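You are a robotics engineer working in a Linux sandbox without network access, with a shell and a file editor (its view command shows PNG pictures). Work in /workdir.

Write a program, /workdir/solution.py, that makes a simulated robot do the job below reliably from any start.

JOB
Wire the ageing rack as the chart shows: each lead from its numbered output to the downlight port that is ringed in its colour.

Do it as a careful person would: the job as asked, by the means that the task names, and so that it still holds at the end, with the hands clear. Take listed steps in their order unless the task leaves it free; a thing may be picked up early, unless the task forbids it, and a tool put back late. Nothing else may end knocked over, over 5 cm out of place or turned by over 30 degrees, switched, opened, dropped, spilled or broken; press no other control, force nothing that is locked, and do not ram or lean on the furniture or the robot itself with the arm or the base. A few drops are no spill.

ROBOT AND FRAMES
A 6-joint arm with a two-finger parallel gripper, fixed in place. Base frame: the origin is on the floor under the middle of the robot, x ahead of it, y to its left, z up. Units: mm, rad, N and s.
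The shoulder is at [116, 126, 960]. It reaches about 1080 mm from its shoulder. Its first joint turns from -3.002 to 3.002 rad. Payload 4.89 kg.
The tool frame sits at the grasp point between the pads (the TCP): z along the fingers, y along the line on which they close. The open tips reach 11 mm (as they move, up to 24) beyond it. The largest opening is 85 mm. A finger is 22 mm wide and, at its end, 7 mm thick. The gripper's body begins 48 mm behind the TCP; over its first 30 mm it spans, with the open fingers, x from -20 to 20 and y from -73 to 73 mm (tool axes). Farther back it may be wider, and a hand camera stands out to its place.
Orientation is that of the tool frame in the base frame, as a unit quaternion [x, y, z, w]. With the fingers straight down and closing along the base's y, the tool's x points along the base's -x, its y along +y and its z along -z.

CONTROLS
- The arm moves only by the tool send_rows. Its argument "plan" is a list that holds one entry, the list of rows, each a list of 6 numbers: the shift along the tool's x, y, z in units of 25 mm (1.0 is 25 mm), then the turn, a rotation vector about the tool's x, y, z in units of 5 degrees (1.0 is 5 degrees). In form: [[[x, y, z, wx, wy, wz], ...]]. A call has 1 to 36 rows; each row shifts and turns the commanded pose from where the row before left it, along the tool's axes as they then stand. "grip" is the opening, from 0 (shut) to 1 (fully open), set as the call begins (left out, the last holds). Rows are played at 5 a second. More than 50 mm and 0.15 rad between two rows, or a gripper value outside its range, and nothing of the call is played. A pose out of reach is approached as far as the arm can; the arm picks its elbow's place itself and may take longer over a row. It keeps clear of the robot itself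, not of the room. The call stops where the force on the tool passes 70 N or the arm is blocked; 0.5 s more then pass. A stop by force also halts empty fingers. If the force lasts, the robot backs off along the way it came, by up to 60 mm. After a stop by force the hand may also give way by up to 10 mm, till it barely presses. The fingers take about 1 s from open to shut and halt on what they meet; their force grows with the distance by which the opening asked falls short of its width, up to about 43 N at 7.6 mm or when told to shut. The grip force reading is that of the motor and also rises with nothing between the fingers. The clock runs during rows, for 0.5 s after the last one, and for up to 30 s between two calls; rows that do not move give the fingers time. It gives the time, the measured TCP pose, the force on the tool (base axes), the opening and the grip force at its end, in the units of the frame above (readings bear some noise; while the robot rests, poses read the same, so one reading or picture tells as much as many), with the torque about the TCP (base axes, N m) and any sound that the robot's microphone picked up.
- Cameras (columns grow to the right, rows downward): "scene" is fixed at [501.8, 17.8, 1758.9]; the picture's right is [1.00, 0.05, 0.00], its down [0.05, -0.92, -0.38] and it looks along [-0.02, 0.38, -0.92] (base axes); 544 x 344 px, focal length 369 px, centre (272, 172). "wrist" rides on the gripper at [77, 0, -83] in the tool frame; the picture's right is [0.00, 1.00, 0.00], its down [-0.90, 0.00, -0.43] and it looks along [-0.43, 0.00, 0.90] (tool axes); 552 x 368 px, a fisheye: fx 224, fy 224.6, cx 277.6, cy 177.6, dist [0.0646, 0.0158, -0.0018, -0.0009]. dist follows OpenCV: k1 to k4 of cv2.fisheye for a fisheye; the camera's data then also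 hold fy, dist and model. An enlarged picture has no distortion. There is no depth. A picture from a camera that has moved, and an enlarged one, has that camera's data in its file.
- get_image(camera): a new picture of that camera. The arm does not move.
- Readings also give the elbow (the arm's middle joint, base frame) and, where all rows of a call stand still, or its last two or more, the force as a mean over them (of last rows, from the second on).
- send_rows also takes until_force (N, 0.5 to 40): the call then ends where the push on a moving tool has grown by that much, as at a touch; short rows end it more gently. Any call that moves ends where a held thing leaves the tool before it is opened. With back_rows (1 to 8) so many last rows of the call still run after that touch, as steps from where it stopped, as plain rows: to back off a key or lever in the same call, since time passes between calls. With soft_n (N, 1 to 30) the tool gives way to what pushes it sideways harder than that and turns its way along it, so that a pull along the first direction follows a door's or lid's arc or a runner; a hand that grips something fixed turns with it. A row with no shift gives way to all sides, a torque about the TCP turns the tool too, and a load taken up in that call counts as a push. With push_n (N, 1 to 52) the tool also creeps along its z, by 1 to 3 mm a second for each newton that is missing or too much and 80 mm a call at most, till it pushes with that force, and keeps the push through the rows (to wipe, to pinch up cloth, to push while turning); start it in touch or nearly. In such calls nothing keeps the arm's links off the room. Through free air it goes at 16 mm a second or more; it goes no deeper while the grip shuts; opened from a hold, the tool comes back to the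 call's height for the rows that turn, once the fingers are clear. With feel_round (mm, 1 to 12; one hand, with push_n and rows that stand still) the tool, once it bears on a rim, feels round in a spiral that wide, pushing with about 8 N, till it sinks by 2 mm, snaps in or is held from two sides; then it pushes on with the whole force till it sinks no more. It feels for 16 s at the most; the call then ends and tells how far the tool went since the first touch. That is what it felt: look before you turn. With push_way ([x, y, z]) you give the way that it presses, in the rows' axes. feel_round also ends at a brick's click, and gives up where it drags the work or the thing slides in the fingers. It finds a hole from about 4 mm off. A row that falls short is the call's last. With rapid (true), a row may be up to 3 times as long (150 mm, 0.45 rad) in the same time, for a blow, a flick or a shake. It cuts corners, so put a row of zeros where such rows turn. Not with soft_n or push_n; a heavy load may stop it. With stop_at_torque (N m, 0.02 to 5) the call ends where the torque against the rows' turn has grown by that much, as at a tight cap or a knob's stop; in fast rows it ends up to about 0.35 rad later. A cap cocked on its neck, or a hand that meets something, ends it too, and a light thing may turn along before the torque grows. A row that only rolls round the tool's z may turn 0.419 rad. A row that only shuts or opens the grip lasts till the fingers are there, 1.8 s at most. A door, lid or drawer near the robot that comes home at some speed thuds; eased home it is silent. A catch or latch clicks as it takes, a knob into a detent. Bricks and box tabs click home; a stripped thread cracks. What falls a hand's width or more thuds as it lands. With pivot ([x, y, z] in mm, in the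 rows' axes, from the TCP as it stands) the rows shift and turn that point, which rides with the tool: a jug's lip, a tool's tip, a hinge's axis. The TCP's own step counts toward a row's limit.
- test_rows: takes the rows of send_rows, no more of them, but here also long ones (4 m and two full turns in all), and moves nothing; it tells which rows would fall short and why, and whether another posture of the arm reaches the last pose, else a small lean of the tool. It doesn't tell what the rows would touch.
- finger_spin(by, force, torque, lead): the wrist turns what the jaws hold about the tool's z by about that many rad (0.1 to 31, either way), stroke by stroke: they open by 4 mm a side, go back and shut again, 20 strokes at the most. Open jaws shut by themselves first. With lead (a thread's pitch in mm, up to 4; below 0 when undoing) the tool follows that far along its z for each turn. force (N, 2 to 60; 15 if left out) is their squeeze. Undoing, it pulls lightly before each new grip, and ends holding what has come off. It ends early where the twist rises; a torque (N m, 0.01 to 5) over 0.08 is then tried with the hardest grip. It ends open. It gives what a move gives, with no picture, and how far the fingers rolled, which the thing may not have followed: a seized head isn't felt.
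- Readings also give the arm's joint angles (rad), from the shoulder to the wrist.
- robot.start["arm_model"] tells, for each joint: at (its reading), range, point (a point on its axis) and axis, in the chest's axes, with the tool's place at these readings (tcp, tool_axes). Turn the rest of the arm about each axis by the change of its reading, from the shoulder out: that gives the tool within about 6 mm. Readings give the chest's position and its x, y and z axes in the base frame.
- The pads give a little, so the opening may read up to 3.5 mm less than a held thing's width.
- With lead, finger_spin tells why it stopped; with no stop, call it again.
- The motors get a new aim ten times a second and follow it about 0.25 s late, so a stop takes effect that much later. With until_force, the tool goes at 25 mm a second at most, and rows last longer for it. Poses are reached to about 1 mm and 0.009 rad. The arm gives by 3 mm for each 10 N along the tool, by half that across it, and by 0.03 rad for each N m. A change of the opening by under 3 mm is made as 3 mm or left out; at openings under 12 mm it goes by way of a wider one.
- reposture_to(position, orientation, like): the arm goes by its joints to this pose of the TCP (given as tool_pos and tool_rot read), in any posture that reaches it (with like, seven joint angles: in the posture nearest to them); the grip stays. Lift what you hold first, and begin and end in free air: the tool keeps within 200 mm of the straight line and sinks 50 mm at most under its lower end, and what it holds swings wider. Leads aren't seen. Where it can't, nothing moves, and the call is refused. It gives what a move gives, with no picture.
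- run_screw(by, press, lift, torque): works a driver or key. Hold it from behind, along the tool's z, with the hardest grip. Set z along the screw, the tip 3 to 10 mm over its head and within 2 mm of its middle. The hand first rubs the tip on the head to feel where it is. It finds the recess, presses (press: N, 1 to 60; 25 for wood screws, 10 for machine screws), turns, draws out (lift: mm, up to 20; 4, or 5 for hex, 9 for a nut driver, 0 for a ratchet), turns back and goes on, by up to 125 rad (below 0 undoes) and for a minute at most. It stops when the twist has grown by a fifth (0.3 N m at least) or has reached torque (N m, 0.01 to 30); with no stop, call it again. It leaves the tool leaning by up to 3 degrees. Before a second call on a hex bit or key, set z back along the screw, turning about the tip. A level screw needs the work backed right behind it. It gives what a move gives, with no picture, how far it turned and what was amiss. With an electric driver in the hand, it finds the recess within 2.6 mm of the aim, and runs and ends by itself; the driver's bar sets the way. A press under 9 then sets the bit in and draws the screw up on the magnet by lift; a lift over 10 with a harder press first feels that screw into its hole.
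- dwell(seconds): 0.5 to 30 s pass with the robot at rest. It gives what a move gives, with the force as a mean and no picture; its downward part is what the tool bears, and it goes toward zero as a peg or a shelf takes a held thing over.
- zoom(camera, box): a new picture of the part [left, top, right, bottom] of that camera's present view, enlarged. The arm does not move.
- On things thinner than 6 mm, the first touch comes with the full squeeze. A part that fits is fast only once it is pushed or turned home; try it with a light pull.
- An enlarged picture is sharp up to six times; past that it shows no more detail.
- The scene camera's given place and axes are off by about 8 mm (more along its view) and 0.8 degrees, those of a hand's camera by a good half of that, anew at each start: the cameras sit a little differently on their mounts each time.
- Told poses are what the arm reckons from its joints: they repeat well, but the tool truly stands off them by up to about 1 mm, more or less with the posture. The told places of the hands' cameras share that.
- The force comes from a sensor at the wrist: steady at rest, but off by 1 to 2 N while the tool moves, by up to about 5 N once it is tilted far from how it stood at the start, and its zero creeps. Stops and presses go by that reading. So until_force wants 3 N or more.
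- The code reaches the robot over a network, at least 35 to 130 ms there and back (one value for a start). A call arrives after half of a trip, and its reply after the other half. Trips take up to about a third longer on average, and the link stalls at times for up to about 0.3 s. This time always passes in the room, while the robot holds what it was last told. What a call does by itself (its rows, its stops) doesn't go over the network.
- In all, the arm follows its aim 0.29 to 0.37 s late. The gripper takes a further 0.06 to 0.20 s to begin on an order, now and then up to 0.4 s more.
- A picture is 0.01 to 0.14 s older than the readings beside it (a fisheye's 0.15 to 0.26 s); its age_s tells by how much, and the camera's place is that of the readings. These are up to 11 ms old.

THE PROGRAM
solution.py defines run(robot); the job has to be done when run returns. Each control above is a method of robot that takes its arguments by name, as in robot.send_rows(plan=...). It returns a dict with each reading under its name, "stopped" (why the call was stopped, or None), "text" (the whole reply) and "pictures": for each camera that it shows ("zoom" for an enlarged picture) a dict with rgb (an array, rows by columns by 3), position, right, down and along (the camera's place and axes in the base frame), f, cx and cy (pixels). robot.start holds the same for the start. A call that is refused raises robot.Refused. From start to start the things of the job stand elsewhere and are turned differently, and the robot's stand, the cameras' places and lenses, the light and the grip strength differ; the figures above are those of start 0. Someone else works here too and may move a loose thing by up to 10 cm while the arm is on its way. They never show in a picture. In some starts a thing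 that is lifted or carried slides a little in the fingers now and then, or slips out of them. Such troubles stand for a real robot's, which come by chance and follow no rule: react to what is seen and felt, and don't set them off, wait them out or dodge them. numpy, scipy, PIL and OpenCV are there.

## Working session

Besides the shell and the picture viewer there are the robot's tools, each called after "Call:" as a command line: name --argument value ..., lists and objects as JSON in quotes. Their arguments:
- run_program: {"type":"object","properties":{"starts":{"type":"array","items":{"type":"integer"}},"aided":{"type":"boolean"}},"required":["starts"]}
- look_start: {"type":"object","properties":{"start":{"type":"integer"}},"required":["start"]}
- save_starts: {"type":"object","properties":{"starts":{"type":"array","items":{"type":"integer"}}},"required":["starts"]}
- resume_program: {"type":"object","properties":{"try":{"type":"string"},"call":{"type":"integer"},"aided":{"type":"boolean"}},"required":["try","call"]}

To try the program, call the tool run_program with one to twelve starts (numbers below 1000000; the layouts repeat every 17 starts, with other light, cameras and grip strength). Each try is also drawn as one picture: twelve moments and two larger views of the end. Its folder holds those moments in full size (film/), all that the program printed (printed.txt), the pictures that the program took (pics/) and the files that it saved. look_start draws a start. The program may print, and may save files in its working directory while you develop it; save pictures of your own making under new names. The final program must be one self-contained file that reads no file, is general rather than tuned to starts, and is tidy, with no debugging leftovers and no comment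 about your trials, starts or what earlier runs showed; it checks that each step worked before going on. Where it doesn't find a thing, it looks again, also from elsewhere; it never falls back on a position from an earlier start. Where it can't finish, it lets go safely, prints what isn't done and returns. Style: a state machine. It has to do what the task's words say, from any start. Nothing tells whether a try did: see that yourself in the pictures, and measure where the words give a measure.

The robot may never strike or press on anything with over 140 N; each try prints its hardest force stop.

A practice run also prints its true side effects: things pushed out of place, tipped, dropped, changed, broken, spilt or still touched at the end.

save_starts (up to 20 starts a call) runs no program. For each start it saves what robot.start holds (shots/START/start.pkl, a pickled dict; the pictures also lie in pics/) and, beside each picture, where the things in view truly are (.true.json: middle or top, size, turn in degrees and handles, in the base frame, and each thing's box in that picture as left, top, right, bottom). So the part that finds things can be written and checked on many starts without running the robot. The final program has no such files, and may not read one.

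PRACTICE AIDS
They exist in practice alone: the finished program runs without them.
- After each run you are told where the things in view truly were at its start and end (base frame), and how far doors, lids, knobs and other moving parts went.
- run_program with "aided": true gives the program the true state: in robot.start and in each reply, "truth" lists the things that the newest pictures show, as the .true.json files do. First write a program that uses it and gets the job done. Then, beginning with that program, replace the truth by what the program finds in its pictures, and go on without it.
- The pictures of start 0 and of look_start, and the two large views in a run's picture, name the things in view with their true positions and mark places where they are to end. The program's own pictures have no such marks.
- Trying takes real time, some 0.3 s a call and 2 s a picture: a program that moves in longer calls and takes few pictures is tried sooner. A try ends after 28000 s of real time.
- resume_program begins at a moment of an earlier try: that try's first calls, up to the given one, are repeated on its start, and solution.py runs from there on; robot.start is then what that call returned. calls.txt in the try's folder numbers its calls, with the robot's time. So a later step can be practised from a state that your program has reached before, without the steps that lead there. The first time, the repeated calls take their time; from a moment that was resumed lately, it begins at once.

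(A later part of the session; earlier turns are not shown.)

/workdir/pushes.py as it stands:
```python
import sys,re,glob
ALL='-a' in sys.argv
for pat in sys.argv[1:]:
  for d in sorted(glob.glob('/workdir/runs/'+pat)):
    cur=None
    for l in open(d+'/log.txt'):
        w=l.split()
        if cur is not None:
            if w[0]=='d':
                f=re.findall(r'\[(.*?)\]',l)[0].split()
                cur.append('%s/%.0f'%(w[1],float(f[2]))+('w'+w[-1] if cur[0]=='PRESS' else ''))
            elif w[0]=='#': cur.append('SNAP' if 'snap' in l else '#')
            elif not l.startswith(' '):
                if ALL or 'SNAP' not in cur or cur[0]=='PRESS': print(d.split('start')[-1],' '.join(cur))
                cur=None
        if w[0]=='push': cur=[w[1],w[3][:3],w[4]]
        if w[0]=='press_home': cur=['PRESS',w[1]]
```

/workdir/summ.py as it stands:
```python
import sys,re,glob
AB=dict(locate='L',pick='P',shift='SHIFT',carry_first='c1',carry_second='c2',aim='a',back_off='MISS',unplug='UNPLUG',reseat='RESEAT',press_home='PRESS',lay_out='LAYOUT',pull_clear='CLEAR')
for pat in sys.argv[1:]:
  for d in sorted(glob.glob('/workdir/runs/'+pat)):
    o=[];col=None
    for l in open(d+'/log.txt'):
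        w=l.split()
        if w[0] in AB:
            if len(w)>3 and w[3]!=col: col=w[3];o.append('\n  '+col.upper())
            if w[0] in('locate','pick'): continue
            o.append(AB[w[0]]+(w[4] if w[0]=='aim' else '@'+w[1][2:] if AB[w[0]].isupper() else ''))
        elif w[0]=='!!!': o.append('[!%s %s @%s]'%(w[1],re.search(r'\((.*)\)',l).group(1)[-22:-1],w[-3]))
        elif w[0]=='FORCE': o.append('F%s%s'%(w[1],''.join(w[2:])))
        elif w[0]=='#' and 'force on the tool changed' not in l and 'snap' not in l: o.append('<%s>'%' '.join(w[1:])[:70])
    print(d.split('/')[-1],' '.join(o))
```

Call:
run_program --starts '[340,341,342,343,344,345,346,347,348,349,350,353]'

```text
start 340: the program ran to its end; ended at 1218 s after 573 calls; force stops 0; side effects: none; picture: runs/018_start340/film.png
truly, at the start (base frame, mm): red lead middle [319.0, 495.0, 743.0]; red plug middle [384.0, 597.0, 746.0], turned -45.0 degrees; red plug middle [421.0, 561.0, 746.0], turned -45.0 degrees; yellow lead middle [318.0, 593.0, 743.0]; yellow plug middle [392.0, 683.0, 746.0], turned -43.0 degrees; yellow plug middle [430.0, 647.0, 746.0], turned -43.0 degrees; blue lead middle [433.0, 367.0, 743.0]; blue plug middle [500.0, 468.0, 746.0], turned -46.0 degrees; blue plug middle [536.0, 431.0, 746.0], turned -46.0 degrees; green lead middle [462.0, 469.0, 743.0]; green plug middle [535.0, 533.0, 746.0], turned -29.0 degrees; green plug middle [579.0, 506.0, 746.0], turned -29.0 degrees; black lead middle [600.0, 235.0, 743.0]; black plug middle [692.0, 314.0, 746.0], turned -61.0 degrees; black plug middle [716.0, 269.0, 746.0], turned -61.0 degrees; orange lead middle [520.0, 327.0, 743.0]
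truly, at the end (base frame, mm): red lead middle [480.0, 731.0, 833.0]; red plug middle [549.0, 603.0, 808.0], turned -56.0 degrees; red plug middle [354.0, 799.0, 788.0], turned 135.0 degrees; yellow lead middle [539.0, 686.0, 848.0]; yellow plug middle [403.0, 750.0, 788.0], turned 134.0 degrees; blue lead middle [555.0, 679.0, 817.0]; blue plug middle [453.0, 700.0, 788.0], turned 129.0 degrees; green lead middle [603.0, 555.0, 826.0]; green plug middle [502.0, 651.0, 788.0], turned 123.0 degrees; black lead middle [671.0, 448.0, 800.0]; black plug middle [626.0, 527.0, 808.0], turned 111.0 degrees; black plug middle [750.0, 403.0, 788.0], turned 134.0 degrees; orange lead middle [771.0, 458.0, 833.0]; orange plug middle [702.0, 450.0, 808.0], turned -166.0 degrees; orange plug middle [799.0, 354.0, 788.0], turned 135.0 degrees; purple lead middle [747.0, 414.0, 822.0]
filled 14 sim 1218 real 1557 cpu 47

start 341: the program ran to its end; ended at 1392 s after 673 calls; force stops 0; side effects: none; picture: runs/018_start341/film.png
truly, at the start (base frame, mm): red lead middle [552.0, 327.0, 743.0]; red plug middle [674.0, 321.0, 746.0], turned -105.0 degrees; red plug middle [660.0, 271.0, 746.0], turned -105.0 degrees; yellow lead middle [597.0, 473.0, 743.0]; yellow plug middle [718.0, 472.0, 746.0], turned -103.0 degrees; yellow plug middle [706.0, 421.0, 746.0], turned -103.0 degrees; blue lead middle [620.0, 40.0, 743.0]; blue plug middle [727.0, 97.0, 746.0], turned -75.0 degrees; blue plug middle [741.0, 46.0, 746.0], turned -75.0 degrees; green lead middle [631.0, 238.0, 743.0]; green plug middle [755.0, 245.0, 746.0], turned -104.0 degrees; green plug middle [743.0, 195.0, 746.0], turned -104.0 degrees; black lead middle [599.0, -114.0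, 743.0]; black plug middle [718.0, -92.0, 746.0], turned -91.0 degrees; black plug middle [717.0, -145.0, 746.0], turned -93.0 degrees; orange lead middle [565.0, -47.0, 744.0]
truly, at the end (base frame, mm): red lead middle [813.0, 312.0, 812.0]; red plug middle [815.0, 188.0, 808.0], turned 82.0 degrees; red plug middle [815.0, 465.0, 788.0], turned -25.0 degrees; yellow lead middle [862.0, 257.0, 834.0]; yellow plug middle [815.0, 116.0, 808.0], turned 99.0 degrees; yellow plug middle [815.0, 395.0, 788.0], turned 4.0 degrees; blue lead middle [838.0, 221.0, 824.0]; blue plug middle [815.0, 325.0, 788.0], turned 89.0 degrees; green lead middle [862.0, 131.0, 830.0]; green plug middle [815.0, 255.0, 788.0], turned -88.0 degrees; black lead middle [884.0, -17.0, 827.0]; black plug middle [815.0, -95.0, 788.0], turned 92.0 degrees; black plug middle [815.0, 80.0, 808.0], turned 75.0 degrees; orange lead middle [856.0, -111.0, 819.0]; orange plug middle [815.0, -165.0, 788.0], turned -89.0 degrees; orange plug middle [815.0, -28.0, 808.0], turned 66.0 degrees
filled 14 sim 1392 real 1696 cpu 54

start 342: the program ran to its end; ended at 1326 s after 638 calls; force stops 0; side effects: none; picture: runs/018_start342/film.png
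truly, at the start (base frame, mm): red lead middle [273.0, 600.0, 744.0]; red plug middle [322.0, 711.0, 746.0], turned -38.0 degrees; red plug middle [367.0, 678.0, 746.0], turned -38.0 degrees; yellow lead middle [302.0, 680.0, 743.0]; yellow plug middle [377.0, 778.0, 746.0], turned -49.0 degrees; yellow plug middle [408.0, 736.0, 746.0], turned -47.0 degrees; blue lead middle [399.0, 494.0, 743.0]; blue plug middle [492.0, 573.0, 746.0], turned -62.0 degrees; blue plug middle [516.0, 527.0, 746.0], turned -62.0 degrees; green lead middle [381.0, 565.0, 743.0]; green plug middle [455.0, 660.0, 746.0], turned -49.0 degrees; green plug middle [490.0, 622.0, 746.0], turned -50.0 degrees; black lead middle [573.0, 289.0, 744.0]; black plug middle [611.0, 405.0, 746.0], turned -28.0 degrees; black plug middle [635.0, 388.0, 746.0], turned -21.0 degrees; orange lead middle [474.0, 441.0, 743.0]
truly, at the end (base frame, mm): red lead middle [418.0, 785.0, 811.0]; red plug middle [514.0, 709.0, 808.0], turned 126.0 degrees; red plug middle [318.0, 905.0, 788.0], turned -19.0 degrees; yellow lead middle [499.0, 791.0, 833.0]; yellow plug middle [367.0, 856.0, 788.0], turned 43.0 degrees; blue lead middle [515.0, 778.0, 809.0]; blue plug middle [417.0, 806.0, 788.0], turned 135.0 degrees; green lead middle [598.0, 709.0, 835.0]; green plug middle [466.0, 757.0, 788.0], turned 132.0 degrees; black lead middle [696.0, 605.0, 861.0]; black plug middle [590.0, 633.0, 808.0], turned 119.0 degrees; black plug middle [714.0, 510.0, 788.0], turned 42.0 degrees; orange lead middle [753.0, 551.0, 827.0]; orange plug middle [764.0, 460.0, 788.0], turned 135.0 degrees; orange plug middle [667.0, 557.0, 808.0], turned -69.0 degrees; purple lead middle [706.0, 515.0, 819.0]
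filled 14 sim 1326 real 1588 cpu 58

start 343: the program ran to its end; ended at 1264 s after 564 calls; force stops 0; side effects: none; picture: runs/018_start343/film.png
truly, at the start (base frame, mm): red lead middle [253.0, 465.0, 743.0]; red plug middle [326.0, 561.0, 746.0], turned -47.0 degrees; red plug middle [361.0, 524.0, 746.0], turned -52.0 degrees; yellow lead middle [175.0, 503.0, 743.0]; yellow plug middle [220.0, 627.0, 746.0], turned -25.0 degrees; yellow plug middle [252.0, 580.0, 746.0], turned -28.0 degrees; blue lead middle [482.0, 318.0, 743.0]; blue plug middle [516.0, 435.0, 746.0], turned -28.0 degrees; blue plug middle [561.0, 410.0, 746.0], turned -28.0 degrees; green lead middle [372.0, 460.0, 743.0]; green plug middle [477.0, 523.0, 746.0], turned -71.0 degrees; green plug middle [493.0, 474.0, 746.0], turned -71.0 degrees; black lead middle [478.0, 164.0, 742.0]; black plug middle [574.0, 239.0, 746.0], turned -65.0 degrees; black plug middle [597.0, 192.0, 746.0], turned -65.0 degrees; orange lead middle [595.0, 199.0, 746.0]
truly, at the end (base frame, mm): red lead middle [441.0, 693.0, 830.0]; red plug middle [514.0, 568.0, 808.0], turned -60.0 degrees; red plug middle [318.0, 764.0, 788.0], turned 134.0 degrees; yellow lead middle [502.0, 650.0, 836.0]; yellow plug middle [565.0, 517.0, 808.0], turned 135.0 degrees; yellow plug middle [368.0, 714.0, 788.0], turned 41.0 degrees; blue lead middle [529.0, 643.0, 808.0]; blue plug middle [417.0, 665.0, 788.0], turned 129.0 degrees; green lead middle [584.0, 546.0, 836.0]; green plug middle [467.0, 615.0, 788.0], turned 126.0 degrees; black lead middle [695.0, 471.0, 828.0]; black plug middle [714.0, 368.0, 788.0], turned -105.0 degrees; black plug middle [591.0, 492.0, 808.0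], turned 111.0 degrees; orange lead middle [748.0, 383.0, 818.0]; orange plug middle [764.0, 318.0, 788.0], turned -49.0 degrees; orange plug middle [667.0, 415.0, 808.0], turned 103.0 degrees
filled 14 sim 1264 real 1452 cpu 49

start 344: the program ran to its end; ended at 1356 s after 665 calls; force stops 0; side effects: none; picture: runs/018_start344/film.png
truly, at the start (base frame, mm): red lead middle [432.0, 585.0, 743.0]; red plug middle [499.0, 687.0, 746.0], turned -47.0 degrees; red plug middle [535.0, 650.0, 746.0], turned -46.0 degrees; yellow lead middle [370.0, 545.0, 744.0]; yellow plug middle [369.0, 667.0, 746.0], turned -12.0 degrees; yellow plug middle [420.0, 655.0, 746.0], turned -14.0 degrees; blue lead middle [555.0, 445.0, 745.0]; blue plug middle [662.0, 496.0, 746.0], turned -78.0 degrees; blue plug middle [679.0, 442.0, 746.0], turned -78.0 degrees; green lead middle [584.0, 474.0, 743.0]; green plug middle [593.0, 598.0, 746.0], turned -18.0 degrees; green plug middle [643.0, 577.0, 746.0], turned -15.0 degrees; black lead middle [742.0, 201.0, 743.0]; black plug middle [748.0, 323.0, 746.0], turned -16.0 degrees; black plug middle [798.0, 309.0, 746.0], turned -16.0 degrees; orange lead middle [686.0, 328.0, 743.0]
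truly, at the end (base frame, mm): red lead middle [552.0, 730.0, 812.0]; red plug middle [460.0, 835.0, 788.0], turned -135.0 degrees; red plug middle [656.0, 639.0, 809.0], turned 142.0 degrees; yellow lead middle [632.0, 713.0, 839.0]; yellow plug middle [509.0, 785.0, 788.0], turned 129.0 degrees; blue lead middle [636.0, 700.0, 830.0]; blue plug middle [558.0, 736.0, 788.0], turned 127.0 degrees; green lead middle [734.0, 632.0, 829.0]; green plug middle [609.0, 686.0, 788.0], turned -34.0 degrees; black lead middle [848.0, 544.0, 831.0]; black plug middle [856.0, 439.0, 788.0], turned 135.0 degrees; black plug middle [732.0, 563.0, 809.0], turned 109.0 degrees; orange lead middle [884.0, 446.0, 823.0]; orange plug middle [906.0, 389.0, 789.0], turned -43.0 degrees; purple lead middle [846.0, 442.0, 821.0]; purple plug middle [758.0, 537.0, 808.0], turned 136.0 degrees
filled 14 sim 1356 real 1601 cpu 50

start 345: the program ran to its end; ended at 1599 s after 773 calls; force stops 0; side effects: none; picture: runs/018_start345/film.png
truly, at the start (base frame, mm): red lead middle [451.0, 546.0, 743.0]; red plug middle [447.0, 668.0, 746.0], turned -11.0 degrees; red plug middle [498.0, 658.0, 746.0], turned -11.0 degrees; yellow lead middle [229.0, 653.0, 743.0]; yellow plug middle [306.0, 746.0, 746.0], turned -52.0 degrees; yellow plug middle [338.0, 705.0, 746.0], turned -52.0 degrees; blue lead middle [510.0, 439.0, 743.0]; blue plug middle [598.0, 522.0, 746.0], turned -57.0 degrees; blue plug middle [626.0, 478.0, 746.0], turned -58.0 degrees; green lead middle [438.0, 373.0, 744.0]; green plug middle [486.0, 487.0, 747.0], turned -34.0 degrees; green plug middle [534.0, 448.0, 746.0], turned -38.0 degrees; black lead middle [634.0, 277.0,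 743.0]; black plug middle [733.0, 343.0, 746.0], turned -62.0 degrees; black plug middle [754.0, 301.0, 746.0], turned -73.0 degrees; orange lead middle [553.0, 317.0, 743.0]
truly, at the end (base frame, mm): red lead middle [509.0, 753.0, 822.0]; red plug middle [389.0, 834.0, 788.0], turned 135.0 degrees; red plug middle [585.0, 639.0, 808.0], turned 55.0 degrees; yellow lead middle [534.0, 678.0, 816.0]; yellow plug middle [439.0, 785.0, 788.0], turned 159.0 degrees; yellow plug middle [636.0, 588.0, 808.0], turned 140.0 degrees; blue lead middle [539.0, 679.0, 807.0]; blue plug middle [610.0, 613.0, 808.0], turned 142.0 degrees; blue plug middle [488.0, 735.0, 788.0], turned 124.0 degrees; green lead middle [616.0, 600.0, 835.0]; green plug middle [538.0, 686.0, 789.0], turned 57.0 degrees; black lead middle [756.0, 496.0, 826.0]; black plug middle [662.0, 562.0, 809.0], turned 112.0 degrees; black plug middle [785.0, 439.0, 788.0], turned 130.0 degrees; orange lead middle [783.0, 473.0, 817.0]; orange plug middle [738.0, 486.0, 808.0], turned 105.0 degrees
shift: there is no room to take the plug
shift: there is no room to take the plug
shift: there is no room to take the plug
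shift: there is no room to take the plug
shift: there is no room to take the plug
filled 14 sim 1599 real 2163 cpu 65

start 346: the program ran to its end; ended at 1335 s after 612 calls; force stops 0; side effects: none; picture: runs/018_start346/film.png
truly, at the start (base frame, mm): red lead middle [382.0, 486.0, 742.0]; red plug middle [443.0, 591.0, 746.0], turned -43.0 degrees; red plug middle [481.0, 556.0, 746.0], turned -43.0 degrees; yellow lead middle [318.0, 642.0, 743.0]; yellow plug middle [394.0, 736.0, 746.0], turned -51.0 degrees; yellow plug middle [427.0, 696.0, 746.0], turned -51.0 degrees; blue lead middle [556.0, 430.0, 743.0]; blue plug middle [623.0, 534.0, 746.0], turned -45.0 degrees; blue plug middle [657.0, 493.0, 746.0], turned -44.0 degrees; green lead middle [483.0, 504.0, 743.0]; green plug middle [566.0, 598.0, 746.0], turned -63.0 degrees; green plug middle [589.0, 552.0, 746.0], turned -63.0 degrees; black lead middle [663.0, 294.0, 743.0]; black plug middle [774.0, 343.0, 746.0], turned -79.0 degrees; black plug middle [784.0, 292.0, 746.0], turned -79.0 degrees; orange lead middle [613.0, 394.0, 744.0]
truly, at the end (base frame, mm): red lead middle [570.0, 752.0, 824.0]; red plug middle [459.0, 835.0, 788.0], turned 135.0 degrees; red plug middle [655.0, 639.0, 808.0], turned 140.0 degrees; yellow lead middle [640.0, 716.0, 826.0]; yellow plug middle [706.0, 588.0, 808.0], turned 135.0 degrees; yellow plug middle [509.0, 785.0, 788.0], turned 39.0 degrees; blue lead middle [652.0, 728.0, 829.0]; blue plug middle [558.0, 736.0, 788.0], turned 123.0 degrees; green lead middle [726.0, 631.0, 831.0]; green plug middle [608.0, 686.0, 788.0], turned -54.0 degrees; black lead middle [835.0, 543.0, 825.0]; black plug middle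 [855.0, 439.0, 788.0], turned -67.0 degrees; black plug middle [732.0, 563.0, 808.0], turned 108.0 degrees; orange lead middle [826.0, 450.0, 828.0]; orange plug middle [808.0, 486.0, 808.0], turned 135.0 degrees; orange plug middle [905.0, 389.0, 788.0], turned 137.0 degrees
filled 14 sim 1335 real 1603 cpu 49

start 347: the program ran to its end; ended at 1336 s after 645 calls; force stops 0; side effects: none; picture: runs/018_start347/film.png
truly, at the start (base frame, mm): red lead middle [377.0, 494.0, 743.0]; red plug middle [387.0, 618.0, 746.0], turned -15.0 degrees; red plug middle [433.0, 598.0, 746.0], turned -18.0 degrees; yellow lead middle [304.0, 614.0, 743.0]; yellow plug middle [329.0, 733.0, 746.0], turned -24.0 degrees; yellow plug middle [376.0, 711.0, 746.0], turned -24.0 degrees; blue lead middle [493.0, 352.0, 743.0]; blue plug middle [505.0, 472.0, 746.0], turned -21.0 degrees; blue plug middle [555.0, 456.0, 746.0], turned -18.0 degrees; green lead middle [444.0, 469.0, 744.0]; green plug middle [514.0, 569.0, 746.0], turned -48.0 degrees; green plug middle [549.0, 530.0, 746.0], turned -49.0 degrees; black lead middle [683.0, 210.0, 744.0]; black plug middle [705.0, 330.0, 746.0], turned -26.0 degrees; black plug middle [751.0, 307.0, 746.0], turned -26.0 degrees; orange lead middle [480.0, 287.0, 744.0]
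truly, at the end (base frame, mm): red lead middle [466.0, 728.0, 829.0]; red plug middle [354.0, 799.0, 788.0], turned -140.0 degrees; red plug middle [550.0, 603.0, 809.0], turned 122.0 degrees; yellow lead middle [494.0, 636.0, 810.0]; yellow plug middle [403.0, 749.0, 788.0], turned 158.0 degrees; blue lead middle [546.0, 659.0, 806.0]; blue plug middle [453.0, 700.0, 789.0], turned 130.0 degrees; green lead middle [584.0, 556.0, 821.0]; green plug middle [502.0, 650.0, 788.0], turned 122.0 degrees; black lead middle [716.0, 456.0, 824.0]; black plug middle [626.0, 527.0, 809.0], turned 110.0 degrees; black plug middle [750.0, 403.0, 788.0], turned 134.0 degrees; orange lead middle [785.0, 459.0, 817.0]; orange plug middle [702.0, 451.0, 809.0], turned -141.0 degrees; orange plug middle [799.0, 354.0, 788.0], turned 135.0 degrees; purple lead middle [741.0, 417.0, 821.0]
filled 14 sim 1336 real 1771 cpu 54

start 348: the program ran to its end; ended at 1199 s after 578 calls; force stops 0; side effects: none; picture: runs/018_start348/film.png
truly, at the start (base frame, mm): red lead middle [347.0, 680.0, 743.0]; red plug middle [420.0, 780.0, 746.0], turned -44.0 degrees; red plug middle [446.0, 742.0, 746.0], turned -47.0 degrees; yellow lead middle [171.0, 733.0, 743.0]; yellow plug middle [253.0, 823.0, 746.0], turned -55.0 degrees; yellow plug middle [283.0, 780.0, 746.0], turned -55.0 degrees; blue lead middle [486.0, 516.0, 744.0]; blue plug middle [557.0, 615.0, 746.0], turned -47.0 degrees; blue plug middle [591.0, 578.0, 746.0], turned -51.0 degrees; green lead middle [428.0, 622.0, 744.0]; green plug middle [511.0, 709.0, 746.0], turned 140.0 degrees; green plug middle [530.0, 668.0, 746.0], turned 108.0 degrees; black lead middle [622.0, 328.0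, 743.0]; black plug middle [697.0, 417.0, 746.0], turned -43.0 degrees; black plug middle [735.0, 381.0, 746.0], turned -43.0 degrees; orange lead middle [513.0, 458.0, 743.0]
truly, at the end (base frame, mm): red lead middle [464.0, 859.0, 823.0]; red plug middle [353.0, 941.0, 788.0], turned 135.0 degrees; red plug middle [549.0, 745.0, 808.0], turned 124.0 degrees; yellow lead middle [498.0, 793.0, 819.0]; yellow plug middle [403.0, 891.0, 788.0], turned 162.0 degrees; yellow plug middle [600.0, 694.0, 808.0], turned 147.0 degrees; blue lead middle [555.0, 816.0, 825.0]; blue plug middle [452.0, 842.0, 788.0], turned 164.0 degrees; green lead middle [628.0, 740.0, 827.0]; green plug middle [502.0, 792.0, 788.0], turned 157.0 degrees; black lead middle [717.0, 597.0, 833.0]; black plug middle [626.0, 668.0, 809.0], turned 118.0 degrees; black plug middle [749.0, 545.0, 788.0], turned 129.0 degrees; orange lead middle [719.0, 549.0, 820.0]; orange plug middle [702.0, 592.0, 808.0], turned 136.0 degrees; orange plug middle [799.0, 495.0, 788.0], turned 161.0 degrees
filled 14 sim 1199 real 1436 cpu 44

start 349: the program ran to its end; ended at 1282 s after 575 calls; force stops 0; side effects: none; picture: runs/018_start349/film.png
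truly, at the start (base frame, mm): red lead middle [433.0, 422.0, 743.0]; red plug middle [445.0, 544.0, 746.0], turned -16.0 degrees; red plug middle [496.0, 525.0, 746.0], turned -16.0 degrees; yellow lead middle [259.0, 475.0, 742.0]; yellow plug middle [326.0, 576.0, 746.0], turned -46.0 degrees; yellow plug middle [362.0, 538.0, 746.0], turned -46.0 degrees; blue lead middle [492.0, 316.0, 743.0]; blue plug middle [587.0, 393.0, 746.0], turned -63.0 degrees; blue plug middle [610.0, 347.0, 746.0], turned -63.0 degrees; green lead middle [445.0, 375.0, 744.0]; green plug middle [515.0, 475.0, 746.0], turned -49.0 degrees; green plug middle [550.0, 435.0, 746.0], turned -50.0 degrees; black lead middle [777.0, 121.0, 745.0]; black plug middle [768.0, 239.0, 746.0], turned -12.0 degrees; black plug middle [822.0, 238.0, 746.0], turned -14.0 degrees; orange lead middle [608.0, 273.0, 743.0]
truly, at the end (base frame, mm): red lead middle [539.0, 641.0, 821.0]; red plug middle [424.0, 728.0, 788.0], turned 131.0 degrees; red plug middle [620.0, 532.0, 808.0], turned 73.0 degrees; yellow lead middle [606.0, 612.0, 844.0]; yellow plug middle [671.0, 482.0, 808.0], turned 135.0 degrees; yellow plug middle [474.0, 679.0, 788.0], turned 15.0 degrees; blue lead middle [616.0, 572.0, 820.0]; blue plug middle [523.0, 629.0, 788.0], turned 122.0 degrees; green lead middle [688.0, 524.0, 834.0]; green plug middle [573.0, 580.0, 788.0], turned 117.0 degrees; black lead middle [749.0, 382.0, 801.0]; black plug middle [820.0, 332.0, 788.0], turned 138.0 degrees; black plug middle [697.0, 456.0, 808.0], turned 137.0 degrees; orange lead middle [814.0, 361.0, 819.0]; orange plug middle [773.0, 380.0, 809.0], turned 101.0 degrees; orange plug middle [870.0, 283.0, 788.0], turned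 136.0 degrees
filled 14 sim 1282 real 1561 cpu 56

start 350: the program ran to its end; ended at 1316 s after 613 calls; force stops 0; side effects: none; picture: runs/018_start350/film.png
truly, at the start (base frame, mm): red lead middle [369.0, 521.0, 744.0]; red plug middle [363.0, 640.0, 746.0], turned -13.0 degrees; red plug middle [402.0, 638.0, 746.0], turned 0.0 degrees; yellow lead middle [304.0, 684.0, 743.0]; yellow plug middle [329.0, 802.0, 746.0], turned -24.0 degrees; yellow plug middle [376.0, 781.0, 746.0], turned -24.0 degrees; blue lead middle [551.0, 483.0, 743.0]; blue plug middle [595.0, 596.0, 746.0], turned -34.0 degrees; blue plug middle [639.0, 567.0, 746.0], turned -34.0 degrees; green lead middle [411.0, 570.0, 744.0]; green plug middle [489.0, 669.0, 746.0], turned -53.0 degrees; green plug middle [517.0, 621.0, 746.0], turned -45.0 degrees; black lead middle [517.0, 341.0, 742.0]; black plug middle [614.0, 417.0, 746.0], turned -64.0 degrees; black plug middle [634.0, 368.0, 746.0], turned -64.0 degrees; orange lead middle [597.0, 419.0, 743.0]
truly, at the end (base frame, mm): red lead middle [479.0, 800.0, 810.0]; red plug middle [389.0, 905.0, 788.0], turned 162.0 degrees; red plug middle [584.0, 709.0, 808.0], turned 147.0 degrees; yellow lead middle [532.0, 752.0, 818.0]; yellow plug middle [438.0, 856.0, 788.0], turned 137.0 degrees; blue lead middle [586.0, 779.0, 808.0]; blue plug middle [488.0, 806.0, 788.0], turned 132.0 degrees; green lead middle [668.0, 707.0, 822.0]; green plug middle [537.0, 757.0, 788.0], turned 126.0 degrees; black lead middle [757.0, 577.0, 825.0]; black plug middle [661.0, 632.0, 809.0], turned 114.0 degrees; black plug middle [785.0, 510.0, 788.0], turned 136.0 degrees; orange lead middle [822.0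, 532.0, 814.0]; orange plug middle [835.0, 460.0, 789.0], turned -44.0 degrees; orange plug middle [737.0, 557.0, 808.0], turned 108.0 degrees; purple lead middle [754.0, 518.0, 816.0]
filled 14 sim 1316 real 1644 cpu 49

start 353: the program ran to its end; ended at 1350 s after 610 calls; force stops 0; side effects: none; picture: runs/018_start353/film.png
truly, at the start (base frame, mm): red lead middle [267.0, 571.0, 743.0]; red plug middle [276.0, 693.0, 746.0], turned -17.0 degrees; red plug middle [326.0, 677.0, 746.0], turned -17.0 degrees; yellow lead middle [57.0, 690.0, 743.0]; yellow plug middle [161.0, 753.0, 746.0], turned -71.0 degrees; yellow plug middle [177.0, 704.0, 746.0], turned -71.0 degrees; blue lead middle [393.0, 351.0, 743.0]; blue plug middle [407.0, 471.0, 746.0], turned -19.0 degrees; blue plug middle [456.0, 454.0, 746.0], turned -19.0 degrees; green lead middle [337.0, 469.0, 743.0]; green plug middle [349.0, 590.0, 746.0], turned -18.0 degrees; green plug middle [398.0, 574.0, 746.0], turned -18.0 degrees; black lead middle [513.0, 279.0, 745.0]; black plug middle [619.0, 338.0, 746.0], turned -74.0 degrees; black plug middle [634.0, 288.0, 746.0], turned -73.0 degrees; orange lead middle [521.0, 276.0, 744.0]
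truly, at the end (base frame, mm): red lead middle [353.0, 721.0, 812.0]; red plug middle [443.0, 639.0, 808.0], turned 125.0 degrees; red plug middle [248.0, 835.0, 788.0], turned 44.0 degrees; yellow lead middle [396.0, 691.0, 824.0]; yellow plug middle [297.0, 785.0, 789.0], turned 163.0 degrees; yellow plug middle [494.0, 588.0, 808.0], turned 145.0 degrees; blue lead middle [418.0, 730.0, 828.0]; blue plug middle [346.0, 736.0, 789.0], turned -137.0 degrees; blue plug middle [469.0, 613.0, 808.0], turned 148.0 degrees; green lead middle [478.0, 592.0, 816.0]; green plug middle [396.0, 686.0, 788.0], turned 131.0 degrees; green plug middle [570.0, 512.0, 808.0], turned 47.0 degrees; black lead middle [578.0, 500.0, 824.0]; black plug middle [520.0, 562.0, 808.0], turned 143.0 degrees; black plug middle [644.0, 439.0, 788.0], turned 50.0 degrees; orange lead middle [684.0, 486.0, 810.0]
shift: the fingers shut on nothing
filled 14 sim 1350 real 1696 cpu 61
```

```bash
cd /workdir && cat > rep.sh <<'E'
#!/bin/bash
python summ.py "$1*" | tr -d '\n' | sed "s/$1_start/\n/g; s/  */ /g; s/ c[12] a/ /g" | cut -c1-900; echo; python pushes.py "$1*" | cut -c1-130
E
chmod +x rep.sh; ./rep.sh 018
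```

```text
340 ORANGE 12 6 BLUE 9 1 BLACK 3 11 GREEN 10 5 RED 7 0 YELLOW 2 8 PURPLE 4 13
341 ORANGE 6 PRESS@49 12 PRESS@96 BLUE 9 1 BLACK 3 SHIFT@232 11 RED 0 SHIFT@327 7 GREEN 5 10 YELLOW 2 8 RESEAT@533 F539[-1.1,-0.7,-12.4] <540 ['heard: pop']> a8 PURPLE 4 13
342 ORANGE 12 6 BLUE 9 1 GREEN 10 5 BLACK CLEAR@260 3 SHIFT@294 11 PURPLE 4 13 RED SHIFT@427 0 SHIFT@485 7 YELLOW 2 8
343 ORANGE 6 12 BLUE 9 1 BLACK 3 11 GREEN 10 5 RED 7 0 YELLOW 2 8 PURPLE 4 13
344 BLUE 9 1 BLACK 3 11 ORANGE 6 12 GREEN 5 10 YELLOW 8 2 RED 0 7 PURPLE 4 MISS@503 a4 13 BLUE RESEAT@574 F580[1.6,-2.0,-14.6] <581 ['heard: pop']> a9
345 ORANGE 12 6 F88[-2.5,5.3,7.5] BLACK 3 11 RED 7 0 YELLOW 2 F276[0.3,2.6,8.1] 8 PURPLE 4 13 BLUE CLEAR@410 1 GREEN 5 SHIFT@485 10 BLUE SHIFT@543 [!shift room to take the plug @543] SHIFT@555 [!shift room to take the plug @555] SHIFT@569 [!shift room to take the plug @569] SHIFT@583 [!shift room to take the plug @583] SHIFT@599 [!shift room to take the plug @599] UNPLUG@607 <614 ['heard: pop']> CLEAR@616 1 9 GREEN RESEAT@690 <697 ['heard: pop']> a10
346 BLACK 3 11 GREEN 5 10 RED 7 0 YELLOW 2 8 PURPLE 4 13 ORANGE CLEAR@411 6 12 BLUE SHIFT@483 1 PRESS@529 9
347 ORANGE 12 6 BLUE 9 PRESS@125 SHIFT@151 1 BLACK 3 PRESS@232 11 YELLOW 2 8 PURPLE 4 13 GREEN CLEAR@450 10 5 RED 0 RESEAT@549 F555[-1.6,-3.2,-10.6] a0 7
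348 BLACK 3 11 GREEN 5 10 RED 7 <217 ['out of reach, approached as far as the arm can: row 13 (row 13: > 0 YELLOW 2 8 PURPLE 4 13 ORANGE CLEAR@408 6 12 BLUE 1 9
349 ORANGE 12 6 BLUE 9 1 GREEN 10 5 RED 7 0 YELLOW 2 8 BLACK CLEAR@409 3 11 PURPLE 4 13
350 ORANGE 6 12 BLACK 3 11 PRESS@164 BLUE 9 1 YELLOW 2 8 PURPLE 4 SHIFT@383 13 GREEN CLEAR@446 10 5 RED 0 7
353 BLUE 1 9 GREEN 10 5 RED 0 SHIFT@210 7 YELLOW 2 8 PURPLE 4 13 PRESS@399 ORANGE CLEAR@430 6 SHIFT@465 [!shift ngers shut on nothing @470] 12 BLACK 3 11

341 n=42 ora 6 1.9/8 2.1/15 5.3/17 8.2/21 11.7/20 12.2/0
341 PRESS n=49 5.3/9w6.3 5.6/16w6.3 6.0/23w6.3 SNAP 9.7/25w6.3 9.9/34w6.6
341 n=89 ora 12 1.9/6 4.0/11 5.1/18 7.8/21 11.8/21 12.0/0
341 PRESS n=96 5.7/9w6.6 5.9/17w6.6 SNAP 10.0/18w6.6 10.2/27w6.6
344 n=499 pur 4 1.2/8 1.3/10 1.3/13 1.2/2
346 n=521 blu 1 2.0/4 3.9/10 4.9/16 7.0/20 10.5/20 12.7/23 12.8/1
346 PRESS n=529 6.1/5w6.1 6.3/11w6.1 6.3/20w6.1 6.4/26w6.1 SNAP 10.0/29w6.8 10.1/36w6.8
347 n=118 blu 9 1.9/8 1.9/15 5.2/19 7.4/23 12.0/22 12.1/2
347 PRESS n=125 5.7/8w6.0 5.9/16w6.0 6.0/23w6.0 6.3/30w6.8 SNAP 10.0/34w6.4 10.1/41w6.8
347 n=225 bla 3 1.5/9 1.9/15 5.4/17 7.0/22 11.3/22 11.3/1
347 PRESS n=232 5.8/11w6.0 6.0/18w6.0 6.1/26w6.0 6.2/34w6.0 SNAP 9.6/36w6.4 9.7/43w6.4
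347 n=537 red 0 2.3/8 4.0/13 5.2/19 7.4/24 9.6/26 10.4/34 10.6/2
350 n=156 bla 11 2.5/5 4.2/9 5.0/15 6.5/21 10.7/21 13.0/26 13.1/2
350 PRESS n=164 5.2/8w6.4 5.4/14w6.0 5.7/23w6.0 SNAP 9.7/23w6.4 9.9/32w6.9
353 n=392 pur 13 1.6/6 4.1/8 5.6/14 6.8/20 11.5/20 11.6/-0
353 PRESS n=399 5.5/8w6.0 5.7/16w6.4 5.9/23w6.4 SNAP 9.6/25w6.8 9.8/33w6.8
```

```bash
cd /workdir && cp -r src src_018 && wc -l src/*.py && cat src/10_base.py src/20_camera.py
```

```text
  218 src/10_base.py
  149 src/20_camera.py
  121 src/30_rack.py
  299 src/40_sight.py
  126 src/50_plan.py
  565 src/60_job.py
 1478 total
"""Wire the ageing rack as its chart shows.

The program finds the rack, calibrates the hand camera on the rack's sockets, reads the chart and
the ring colours, and then plugs in one lead after the other.  A plug is taken with the hand
leaning over its cord, so that the hand leans the other way when the plug stands upright.

Units are mm, rad and N.  Once the rack is found, everything is reckoned in the rack's frame: the
origin is on the bench under the middle output, x points to the back, y to the left and z up.
"""
import itertools
from collections import Counter, defaultdict
from dataclasses import dataclass, field
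from functools import cached_property

import cv2
import numpy as np
from scipy import ndimage
from scipy.optimize import least_squares
from scipy.spatial.transform import Rotation

DEG = np.pi / 180
BACK, LEFT, UP = np.eye(3)

# The rack: outputs 1 to 7 on the supply, then the downlight ports.
SOCKETS = np.array([(0, y, 55) for y in range(108, -109, -36)]
                   + [(0, y, 35) for y in (385, 315, 245, 175, -175, -245, -315)], float)
OUTPUTS, PORTS = range(7), range(7, 14)
HOLE_RADIUS, RING_RADIUS, PRINT_HEIGHT = 3.3, 19.7, 0.4
RACK_BOXES = np.array([((-25, -132, 0), (85, 132, 55)),
                       ((-25, 140, 0), (93, 420, 35)), ((26, 143, 0), (93, 417, 52)),
                       ((-25, -350, 0), (93, -140, 35)), ((26, -347, 0), (93, -143, 52))], float)
CHART_BOXES = np.array([((x, -300, 0), (350, 300, z)) for x, z in ((100, 80), (150, 160), (200, 240))], float)
BENCH = np.array([(-334, -590), (90, 590)], float)

# A plug, measured along its axis from the middle of its body.
BODY_HALF, PIN_LENGTH, PLUG_WIDTH = 13.0, 10.0, 12.0
TIP = BODY_HALF + PIN_LENGTH

HUES = {"red": 0, "orange": 24, "yellow": 50, "green": 135, "blue": 222, "purple": 272}
COLOURS = list(HUES) + ["black"]
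BLACK, BARE = COLOURS.index("black"), -1


class Trouble(Exception):
    """A step did not work out; the state machine decides how to go on."""


# ---------------------------------------------------------------- geometry

def unit(v):
    return np.asarray(v, float) / np.linalg.norm(v)


def turn(vector):
    return Rotation.from_rotvec(vector).as_matrix()


def turn_between(a, b):
    """Rotation vector from attitude a to attitude b, in a's axes."""
    return Rotation.from_matrix(a.T @ b).as_rotvec()


def wrap(angle):
    return (angle + np.pi) % (2 * np.pi) - np.pi


def level(heading):
    return np.array([np.cos(heading), np.sin(heading), 0.0])


def heading_of(v):
    return np.arctan2(v[1], v[0])


def attitude(heading, lean):
    """The hand pointing down, its camera away from the heading and its fingers leaning toward it."""
    return turn(heading * UP) @ turn(-lean * LEFT) @ np.diag([-1.0, 1.0, -1.0])


def grid(*axes):
    return np.stack(np.meshgrid(*axes, indexing="ij"), -1).astype(float)


def box_distance(points, boxes):
    """Signed distance from each point to the nearest of the boxes, given as (low, high)."""
    beyond = np.maximum(boxes[:, 0] - points[:, None], points[:, None] - boxes[:, 1])
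    return (np.linalg.norm(np.maximum(beyond, 0), axis=2) + np.minimum(beyond.max(2), 0)).min(1)


@dataclass
class Pose:
    p: np.ndarray = field(default_factory=lambda: np.zeros(3))
    R: np.ndarray = field(default_factory=lambda: np.eye(3))

    def __matmul__(self, other):
        return Pose(self.p + self.R @ other.p, self.R @ other.R)

    def __call__(self, points):
        return np.asarray(points, float) @ self.R.T + self.p

    def inverse(self):
        return Pose(-self.R.T @ self.p, self.R.T)

    def shifted(self, by):
        return Pose(self.p + by, self.R)

    @property
    def axis(self):
        return self.R[:, 2]


def small_move(numbers):
    return Pose(np.array(numbers[:3], float), turn(numbers[3:6]))


# ---------------------------------------------------------------- the arm

class Arm:
    """Moves the hand and knows which poses the arm reaches with its elbow up."""

    def __init__(self, robot):
        self.robot, self.reading = robot, robot.start
        self.frame = Pose()
        model = robot.start["arm_model"]
        point, axis = np.array(model["point"]), np.array(model["axis"])
        self.root = point[0] + robot.start["chest position"]
        self.offset = (point[5] - point[0]) @ axis[1]
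        self.upper = np.linalg.norm(np.cross(point[3] - point[1], axis[1]))
        self.fore = np.linalg.norm(np.cross(point[4] - point[3], axis[1]))
        self.link = abs((point[6] - point[5]) @ axis[5])
        self.hand = (np.array(model["tcp"]) - point[5]) @ axis[6]
        self.roll_limit = model["range"][6][1] - 0.025

    @property
    def pose(self):
        rotation = Rotation.from_quat(self.reading["tool_rot"]).as_matrix()
        return self.frame.inverse() @ Pose(np.array(self.reading["tool_pos"]), rotation)

    @property
    def force(self):
        return self.frame.R.T @ np.array(self.reading.get("mean force", self.reading["wrist_force"]))

    @property
    def width(self):
        return self.reading["width"]

    def wrist(self, position, axis):
        """The wrist's centre, the direction of its link and the normal of the arm's plane."""
        centre = position - self.hand * axis
        out = centre - self.frame.inverse()(self.root)
        swing = heading_of(out) - np.arcsin(min(1.0, self.offset / np.hypot(*out[:2])))
        side = level(swing + np.pi / 2)
        return centre, unit(np.cross(axis, side)), side

    def roll(self, pose):
        link = self.wrist(pose.p, pose.axis)[1]
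        return np.arctan2(link @ pose.R[:, 1], -link @ pose.R[:, 0])

    def rolled(self, position, axis, roll):
        x = turn(roll * axis) @ -self.wrist(position, axis)[1]
        return Pose(position, np.c_[x, np.cross(axis, x), axis])

    def reaches(self, pose):
        centre, link, side = self.wrist(pose.p, pose.axis)
        span = centre - self.link * link - self.offset * side - self.frame.inverse()(self.root)
        return (230 < np.linalg.norm(span) < self.upper + self.fore - 12
                and abs(pose.axis @ side) < 0.93 and abs(self.roll(pose)) < self.roll_limit)

    def within_reach(self, pose):
        """The pose, shifted toward the shoulder or away from it as far as need be."""
        out = (pose.p - self.frame.inverse()(self.root)) * (1, 1, 0)
        step = unit(out) * (-10 if np.linalg.norm(out) > 500 else 10)
        for _ in range(40):
            if self.reaches(pose):
                return pose
            pose = pose.shifted(step)
        raise Trouble("the arm does not reach the place")

    def path(self, start, goal, step):
        """Poses on the straight way to the goal; the last joint never passes its stop."""
        first, last = self.roll(start), self.roll(goal)
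        count = max(1, int(np.ceil(np.linalg.norm(goal.p - start.p) / step)))
        while True:
            poses = [self.rolled(start.p + t * (goal.p - start.p),
                                 unit(start.axis + t * (goal.axis - start.axis)),
                                 first + t * (last - first)) for t in np.linspace(0, 1, count + 1)]
            most = max(np.linalg.norm(turn_between(a.R, b.R)) for a, b in zip(poses, poses[1:]))
            if most < 0.135:
                return poses[1:]
            count = int(count * most / 0.135) + 1

    def send(self, rows, opening=None, **options):
        if opening is not None:
            options["grip"] = opening / 85
        self.reading = self.robot.send_rows(plan=[np.asarray(rows, float).tolist()], **options)
        return not self.reading["stopped"]

    def move(self, *goals, step=40, rest=0, opening=None, guard=None):
        """Go through the goals; False if a force ended the move early."""
        poses = [self.pose]
        for goal in goals:
            poses += self.path(poses[-1], goal, step)
        rows = [np.r_[a.R.T @ (b.p - a.p) / 25, turn_between(a.R, b.R) / (5 * DEG)]
                for a, b in zip(poses, poses[1:])] + [np.zeros(6)] * rest
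        options = {"until_force": guard} if guard else {}
        return all(self.send(rows[i:i + 36], opening if i == 0 else None, **options)
                   for i in range(0, len(rows), 36))

    def nudge(self, shift, step=3, wiggle=0.0, **options):
        """Shift the commanded pose, which under load is not the measured one; it circles by the wiggle on its way."""
        count = max(1, int(np.ceil(np.linalg.norm(shift) / step)))
        way = [t * shift + (0 < t < 1) * wiggle * level(2 * np.pi * t) for t in np.linspace(0, 1, count + 1)]
        return self.send([np.r_[part @ self.pose.R / 25, 0, 0, 0] for part in np.diff(way, axis=0)], **options)

    def grip(self, opening):
        self.send(np.zeros((3, 6)), opening)


# ---------------------------------------------------------------- cameras

class View:
    """A picture with the pose of the camera that took it."""

    def __init__(self, picture):
        self.lens, self.rgb = picture, np.ascontiguousarray(picture["rgb"])
        axes = np.c_[picture["right"], picture["down"], picture["along"]]
        self.told = Pose(np.array(picture["position"], float), Rotation.from_matrix(axes).as_matrix())
        self.pose = self.told
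        self.focal = np.array([picture["f"], picture.get("fy", picture["f"])])
        self.centre = np.array([picture["cx"], picture["cy"]])
        self.fisheye = picture.get("model") == "fisheye"
        self.hand, self.white = None, np.ones(3)

    @cached_property
    def labels(self):
        return colour_labels(self)

    def project(self, points):
        local = (np.asarray(points, float) - self.pose.p) @ self.pose.R
        if not self.fisheye:
            return local[..., :2] / np.maximum(local[..., 2:], 1) * self.focal + self.centre
        radius = np.maximum(np.linalg.norm(local[..., :2], axis=-1, keepdims=True), 1e-9)
        angle = np.arctan2(radius, local[..., 2:])
        bent = angle * (1 + sum(k * angle ** (2 * i + 2) for i, k in enumerate(self.lens["dist"])))
        return local[..., :2] * bent / radius * self.focal + self.centre

    def rays(self, pixels):
        flat = (np.atleast_2d(pixels) - self.centre) / self.focal
        if self.fisheye:
            flat = cv2.fisheye.undistortPoints(flat[None], np.eye(3), np.array(self.lens["dist"]))[0]
        return np.c_[flat, np.ones(len(flat))] @ self.pose.R.T

    def on_level(self, pixels, height):
        rays = self.rays(pixels)
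        return self.pose.p + rays * (height - self.pose.p[2]) / rays[:, 2:]

    def scale(self, point):
        """Pixels to the millimetre at a point."""
        return self.focal[0] / ((point - self.pose.p) @ self.pose.axis)

    def shows(self, points, margin=0):
        pixels = self.project(points)
        size = np.array(self.rgb.shape[1::-1])
        return ((pixels >= margin) & (pixels <= size - 1 - margin)).all(-1)

    def sample(self, image, points, outside=0):
        """The values of an image of this view at the points."""
        pixels = np.clip(np.rint(self.project(points)), 0, np.array(image.shape[1::-1]) - 1).astype(int)
        values = image[pixels[..., 1], pixels[..., 0]]
        values[~self.shows(points)] = outside
        return values

    def warp(self, image, points):
        """An image of this view laid out over a two-dimensional grid of points."""
        return cv2.remap(image, self.project(points).astype(np.float32), None, cv2.INTER_LINEAR)


class Eye:
    """The hand camera."""

    def __init__(self, robot, arm):
        self.robot, self.arm = robot, arm
        self.wide = View(robot.start["pictures"]["wrist"])
        self.mounts = [arm.pose.inverse() @ self.wide.told]
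        self.mount = self.mounts[0]
        self.error = Pose()
        self.white = np.ones(3)
        self.aside = np.zeros(3)

    def place(self, view):
        """Work out where camera and hand stood, by the present calibration."""
        told = self.arm.frame.inverse() @ view.told
        view.pose, view.hand = told @ self.error, told @ self.mount.inverse()
        return view

    def _take(self, picture):
        view = View(picture)
        view.white = self.white
        self.mounts.append((self.arm.frame @ self.arm.pose).inverse() @ view.told)
        self.mount = Pose(np.mean([m.p for m in self.mounts], 0),
                          Rotation.from_matrix([m.R for m in self.mounts]).mean().as_matrix())
        return self.place(view)

    def whole(self):
        return self._take(self.robot.get_image(camera="wrist")["pictures"]["wrist"])

    def part(self, box):
        reply = self.robot.zoom(camera="wrist", box=[int(round(b)) for b in box])
        return self._take(reply["pictures"]["zoom"])

    def around(self, point, radius):
        """An enlarged picture of what lies within the radius of a point."""
        self.wide.pose = self.arm.pose @ self.mount @ self.error
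        half = np.clip(self.wide.focal[0] * np.arctan2(radius, np.linalg.norm(point - self.wide.pose.p)),
                       40, 150)
        middle = np.clip(self.wide.project(point), half, np.array(self.wide.rgb.shape[1::-1]) - half)
        return self.part(np.r_[middle - half, middle + half])

    def hand_for(self, camera, heading=0.0, lean=0.0):
        """The hand's pose that has the camera at a place."""
        rotation = attitude(heading, lean)
        return Pose(camera - rotation @ (self.mount @ self.error).p, rotation)

    def go(self, camera, heading=0.0, lean=0.0, opening=None):
        """Bring the camera to a place; after a setback it stands a little aside."""
        pose = self.arm.within_reach(self.hand_for(camera + self.aside, heading, lean))
        if not self.arm.move(pose, rest=2, opening=opening):
            raise Trouble("the arm was stopped on its way to look")

    def views_of(self, plug):
        """Pictures of a plug from one side after the other, for as long as more are asked for."""
        sides = sorted((plug(75 * LEFT), plug(-75 * LEFT)), key=lambda p: abs(p - self.arm.pose.p)[1])
        for lean, side in itertools.product(np.array([-10, 15, -25]) * DEG, sides):
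            self.go(side + 280 * (UP - np.tan(lean + 10 * DEG) * BACK), 0, lean)
            yield self.around(plug.p, 62)


def hue_classes(rgb, white, saturation=0.42, chroma=16):
    """The index in COLOURS of each strongly coloured pixel, else BARE."""
    balanced = (rgb / white).astype(np.float32)
    hue, share, value = np.moveaxis(cv2.cvtColor(balanced, cv2.COLOR_RGB2HSV), -1, 0)
    off = np.abs((hue[..., None] - list(HUES.values()) + 180) % 360 - 180)
    strong = (share > saturation) & (share * value > chroma) & (off.min(-1) < 24)
    return np.where(strong, off.argmin(-1), BARE).astype(np.int8)


def disc(diameter):
    size = max(1, int(round(diameter))) | 1
    return cv2.getStructuringElement(cv2.MORPH_ELLIPSE, (size, size))


def morph(mask, operation, diameter):
    return cv2.morphologyEx(mask.astype(np.uint8), operation, disc(diameter)) > 0


def blobs(mask, least):
    """The pixels (column, row) of each connected part of a mask that has at least so many."""
    count, parts, stats, _ = cv2.connectedComponentsWithStats(mask.astype(np.uint8))
    return [np.argwhere(parts == i)[:, ::-1] for i in range(1, count) if stats[i, 4] >= least]


def spread(points):
    """The middle of a cloud, its main direction, and its deviations along and across that."""
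    variance, axes = np.linalg.eigh(np.cov(points.T))
    return points.mean(0), axes[:, -1], np.sqrt(variance[-1]), np.sqrt(max(variance[-2], 1e-9))
```

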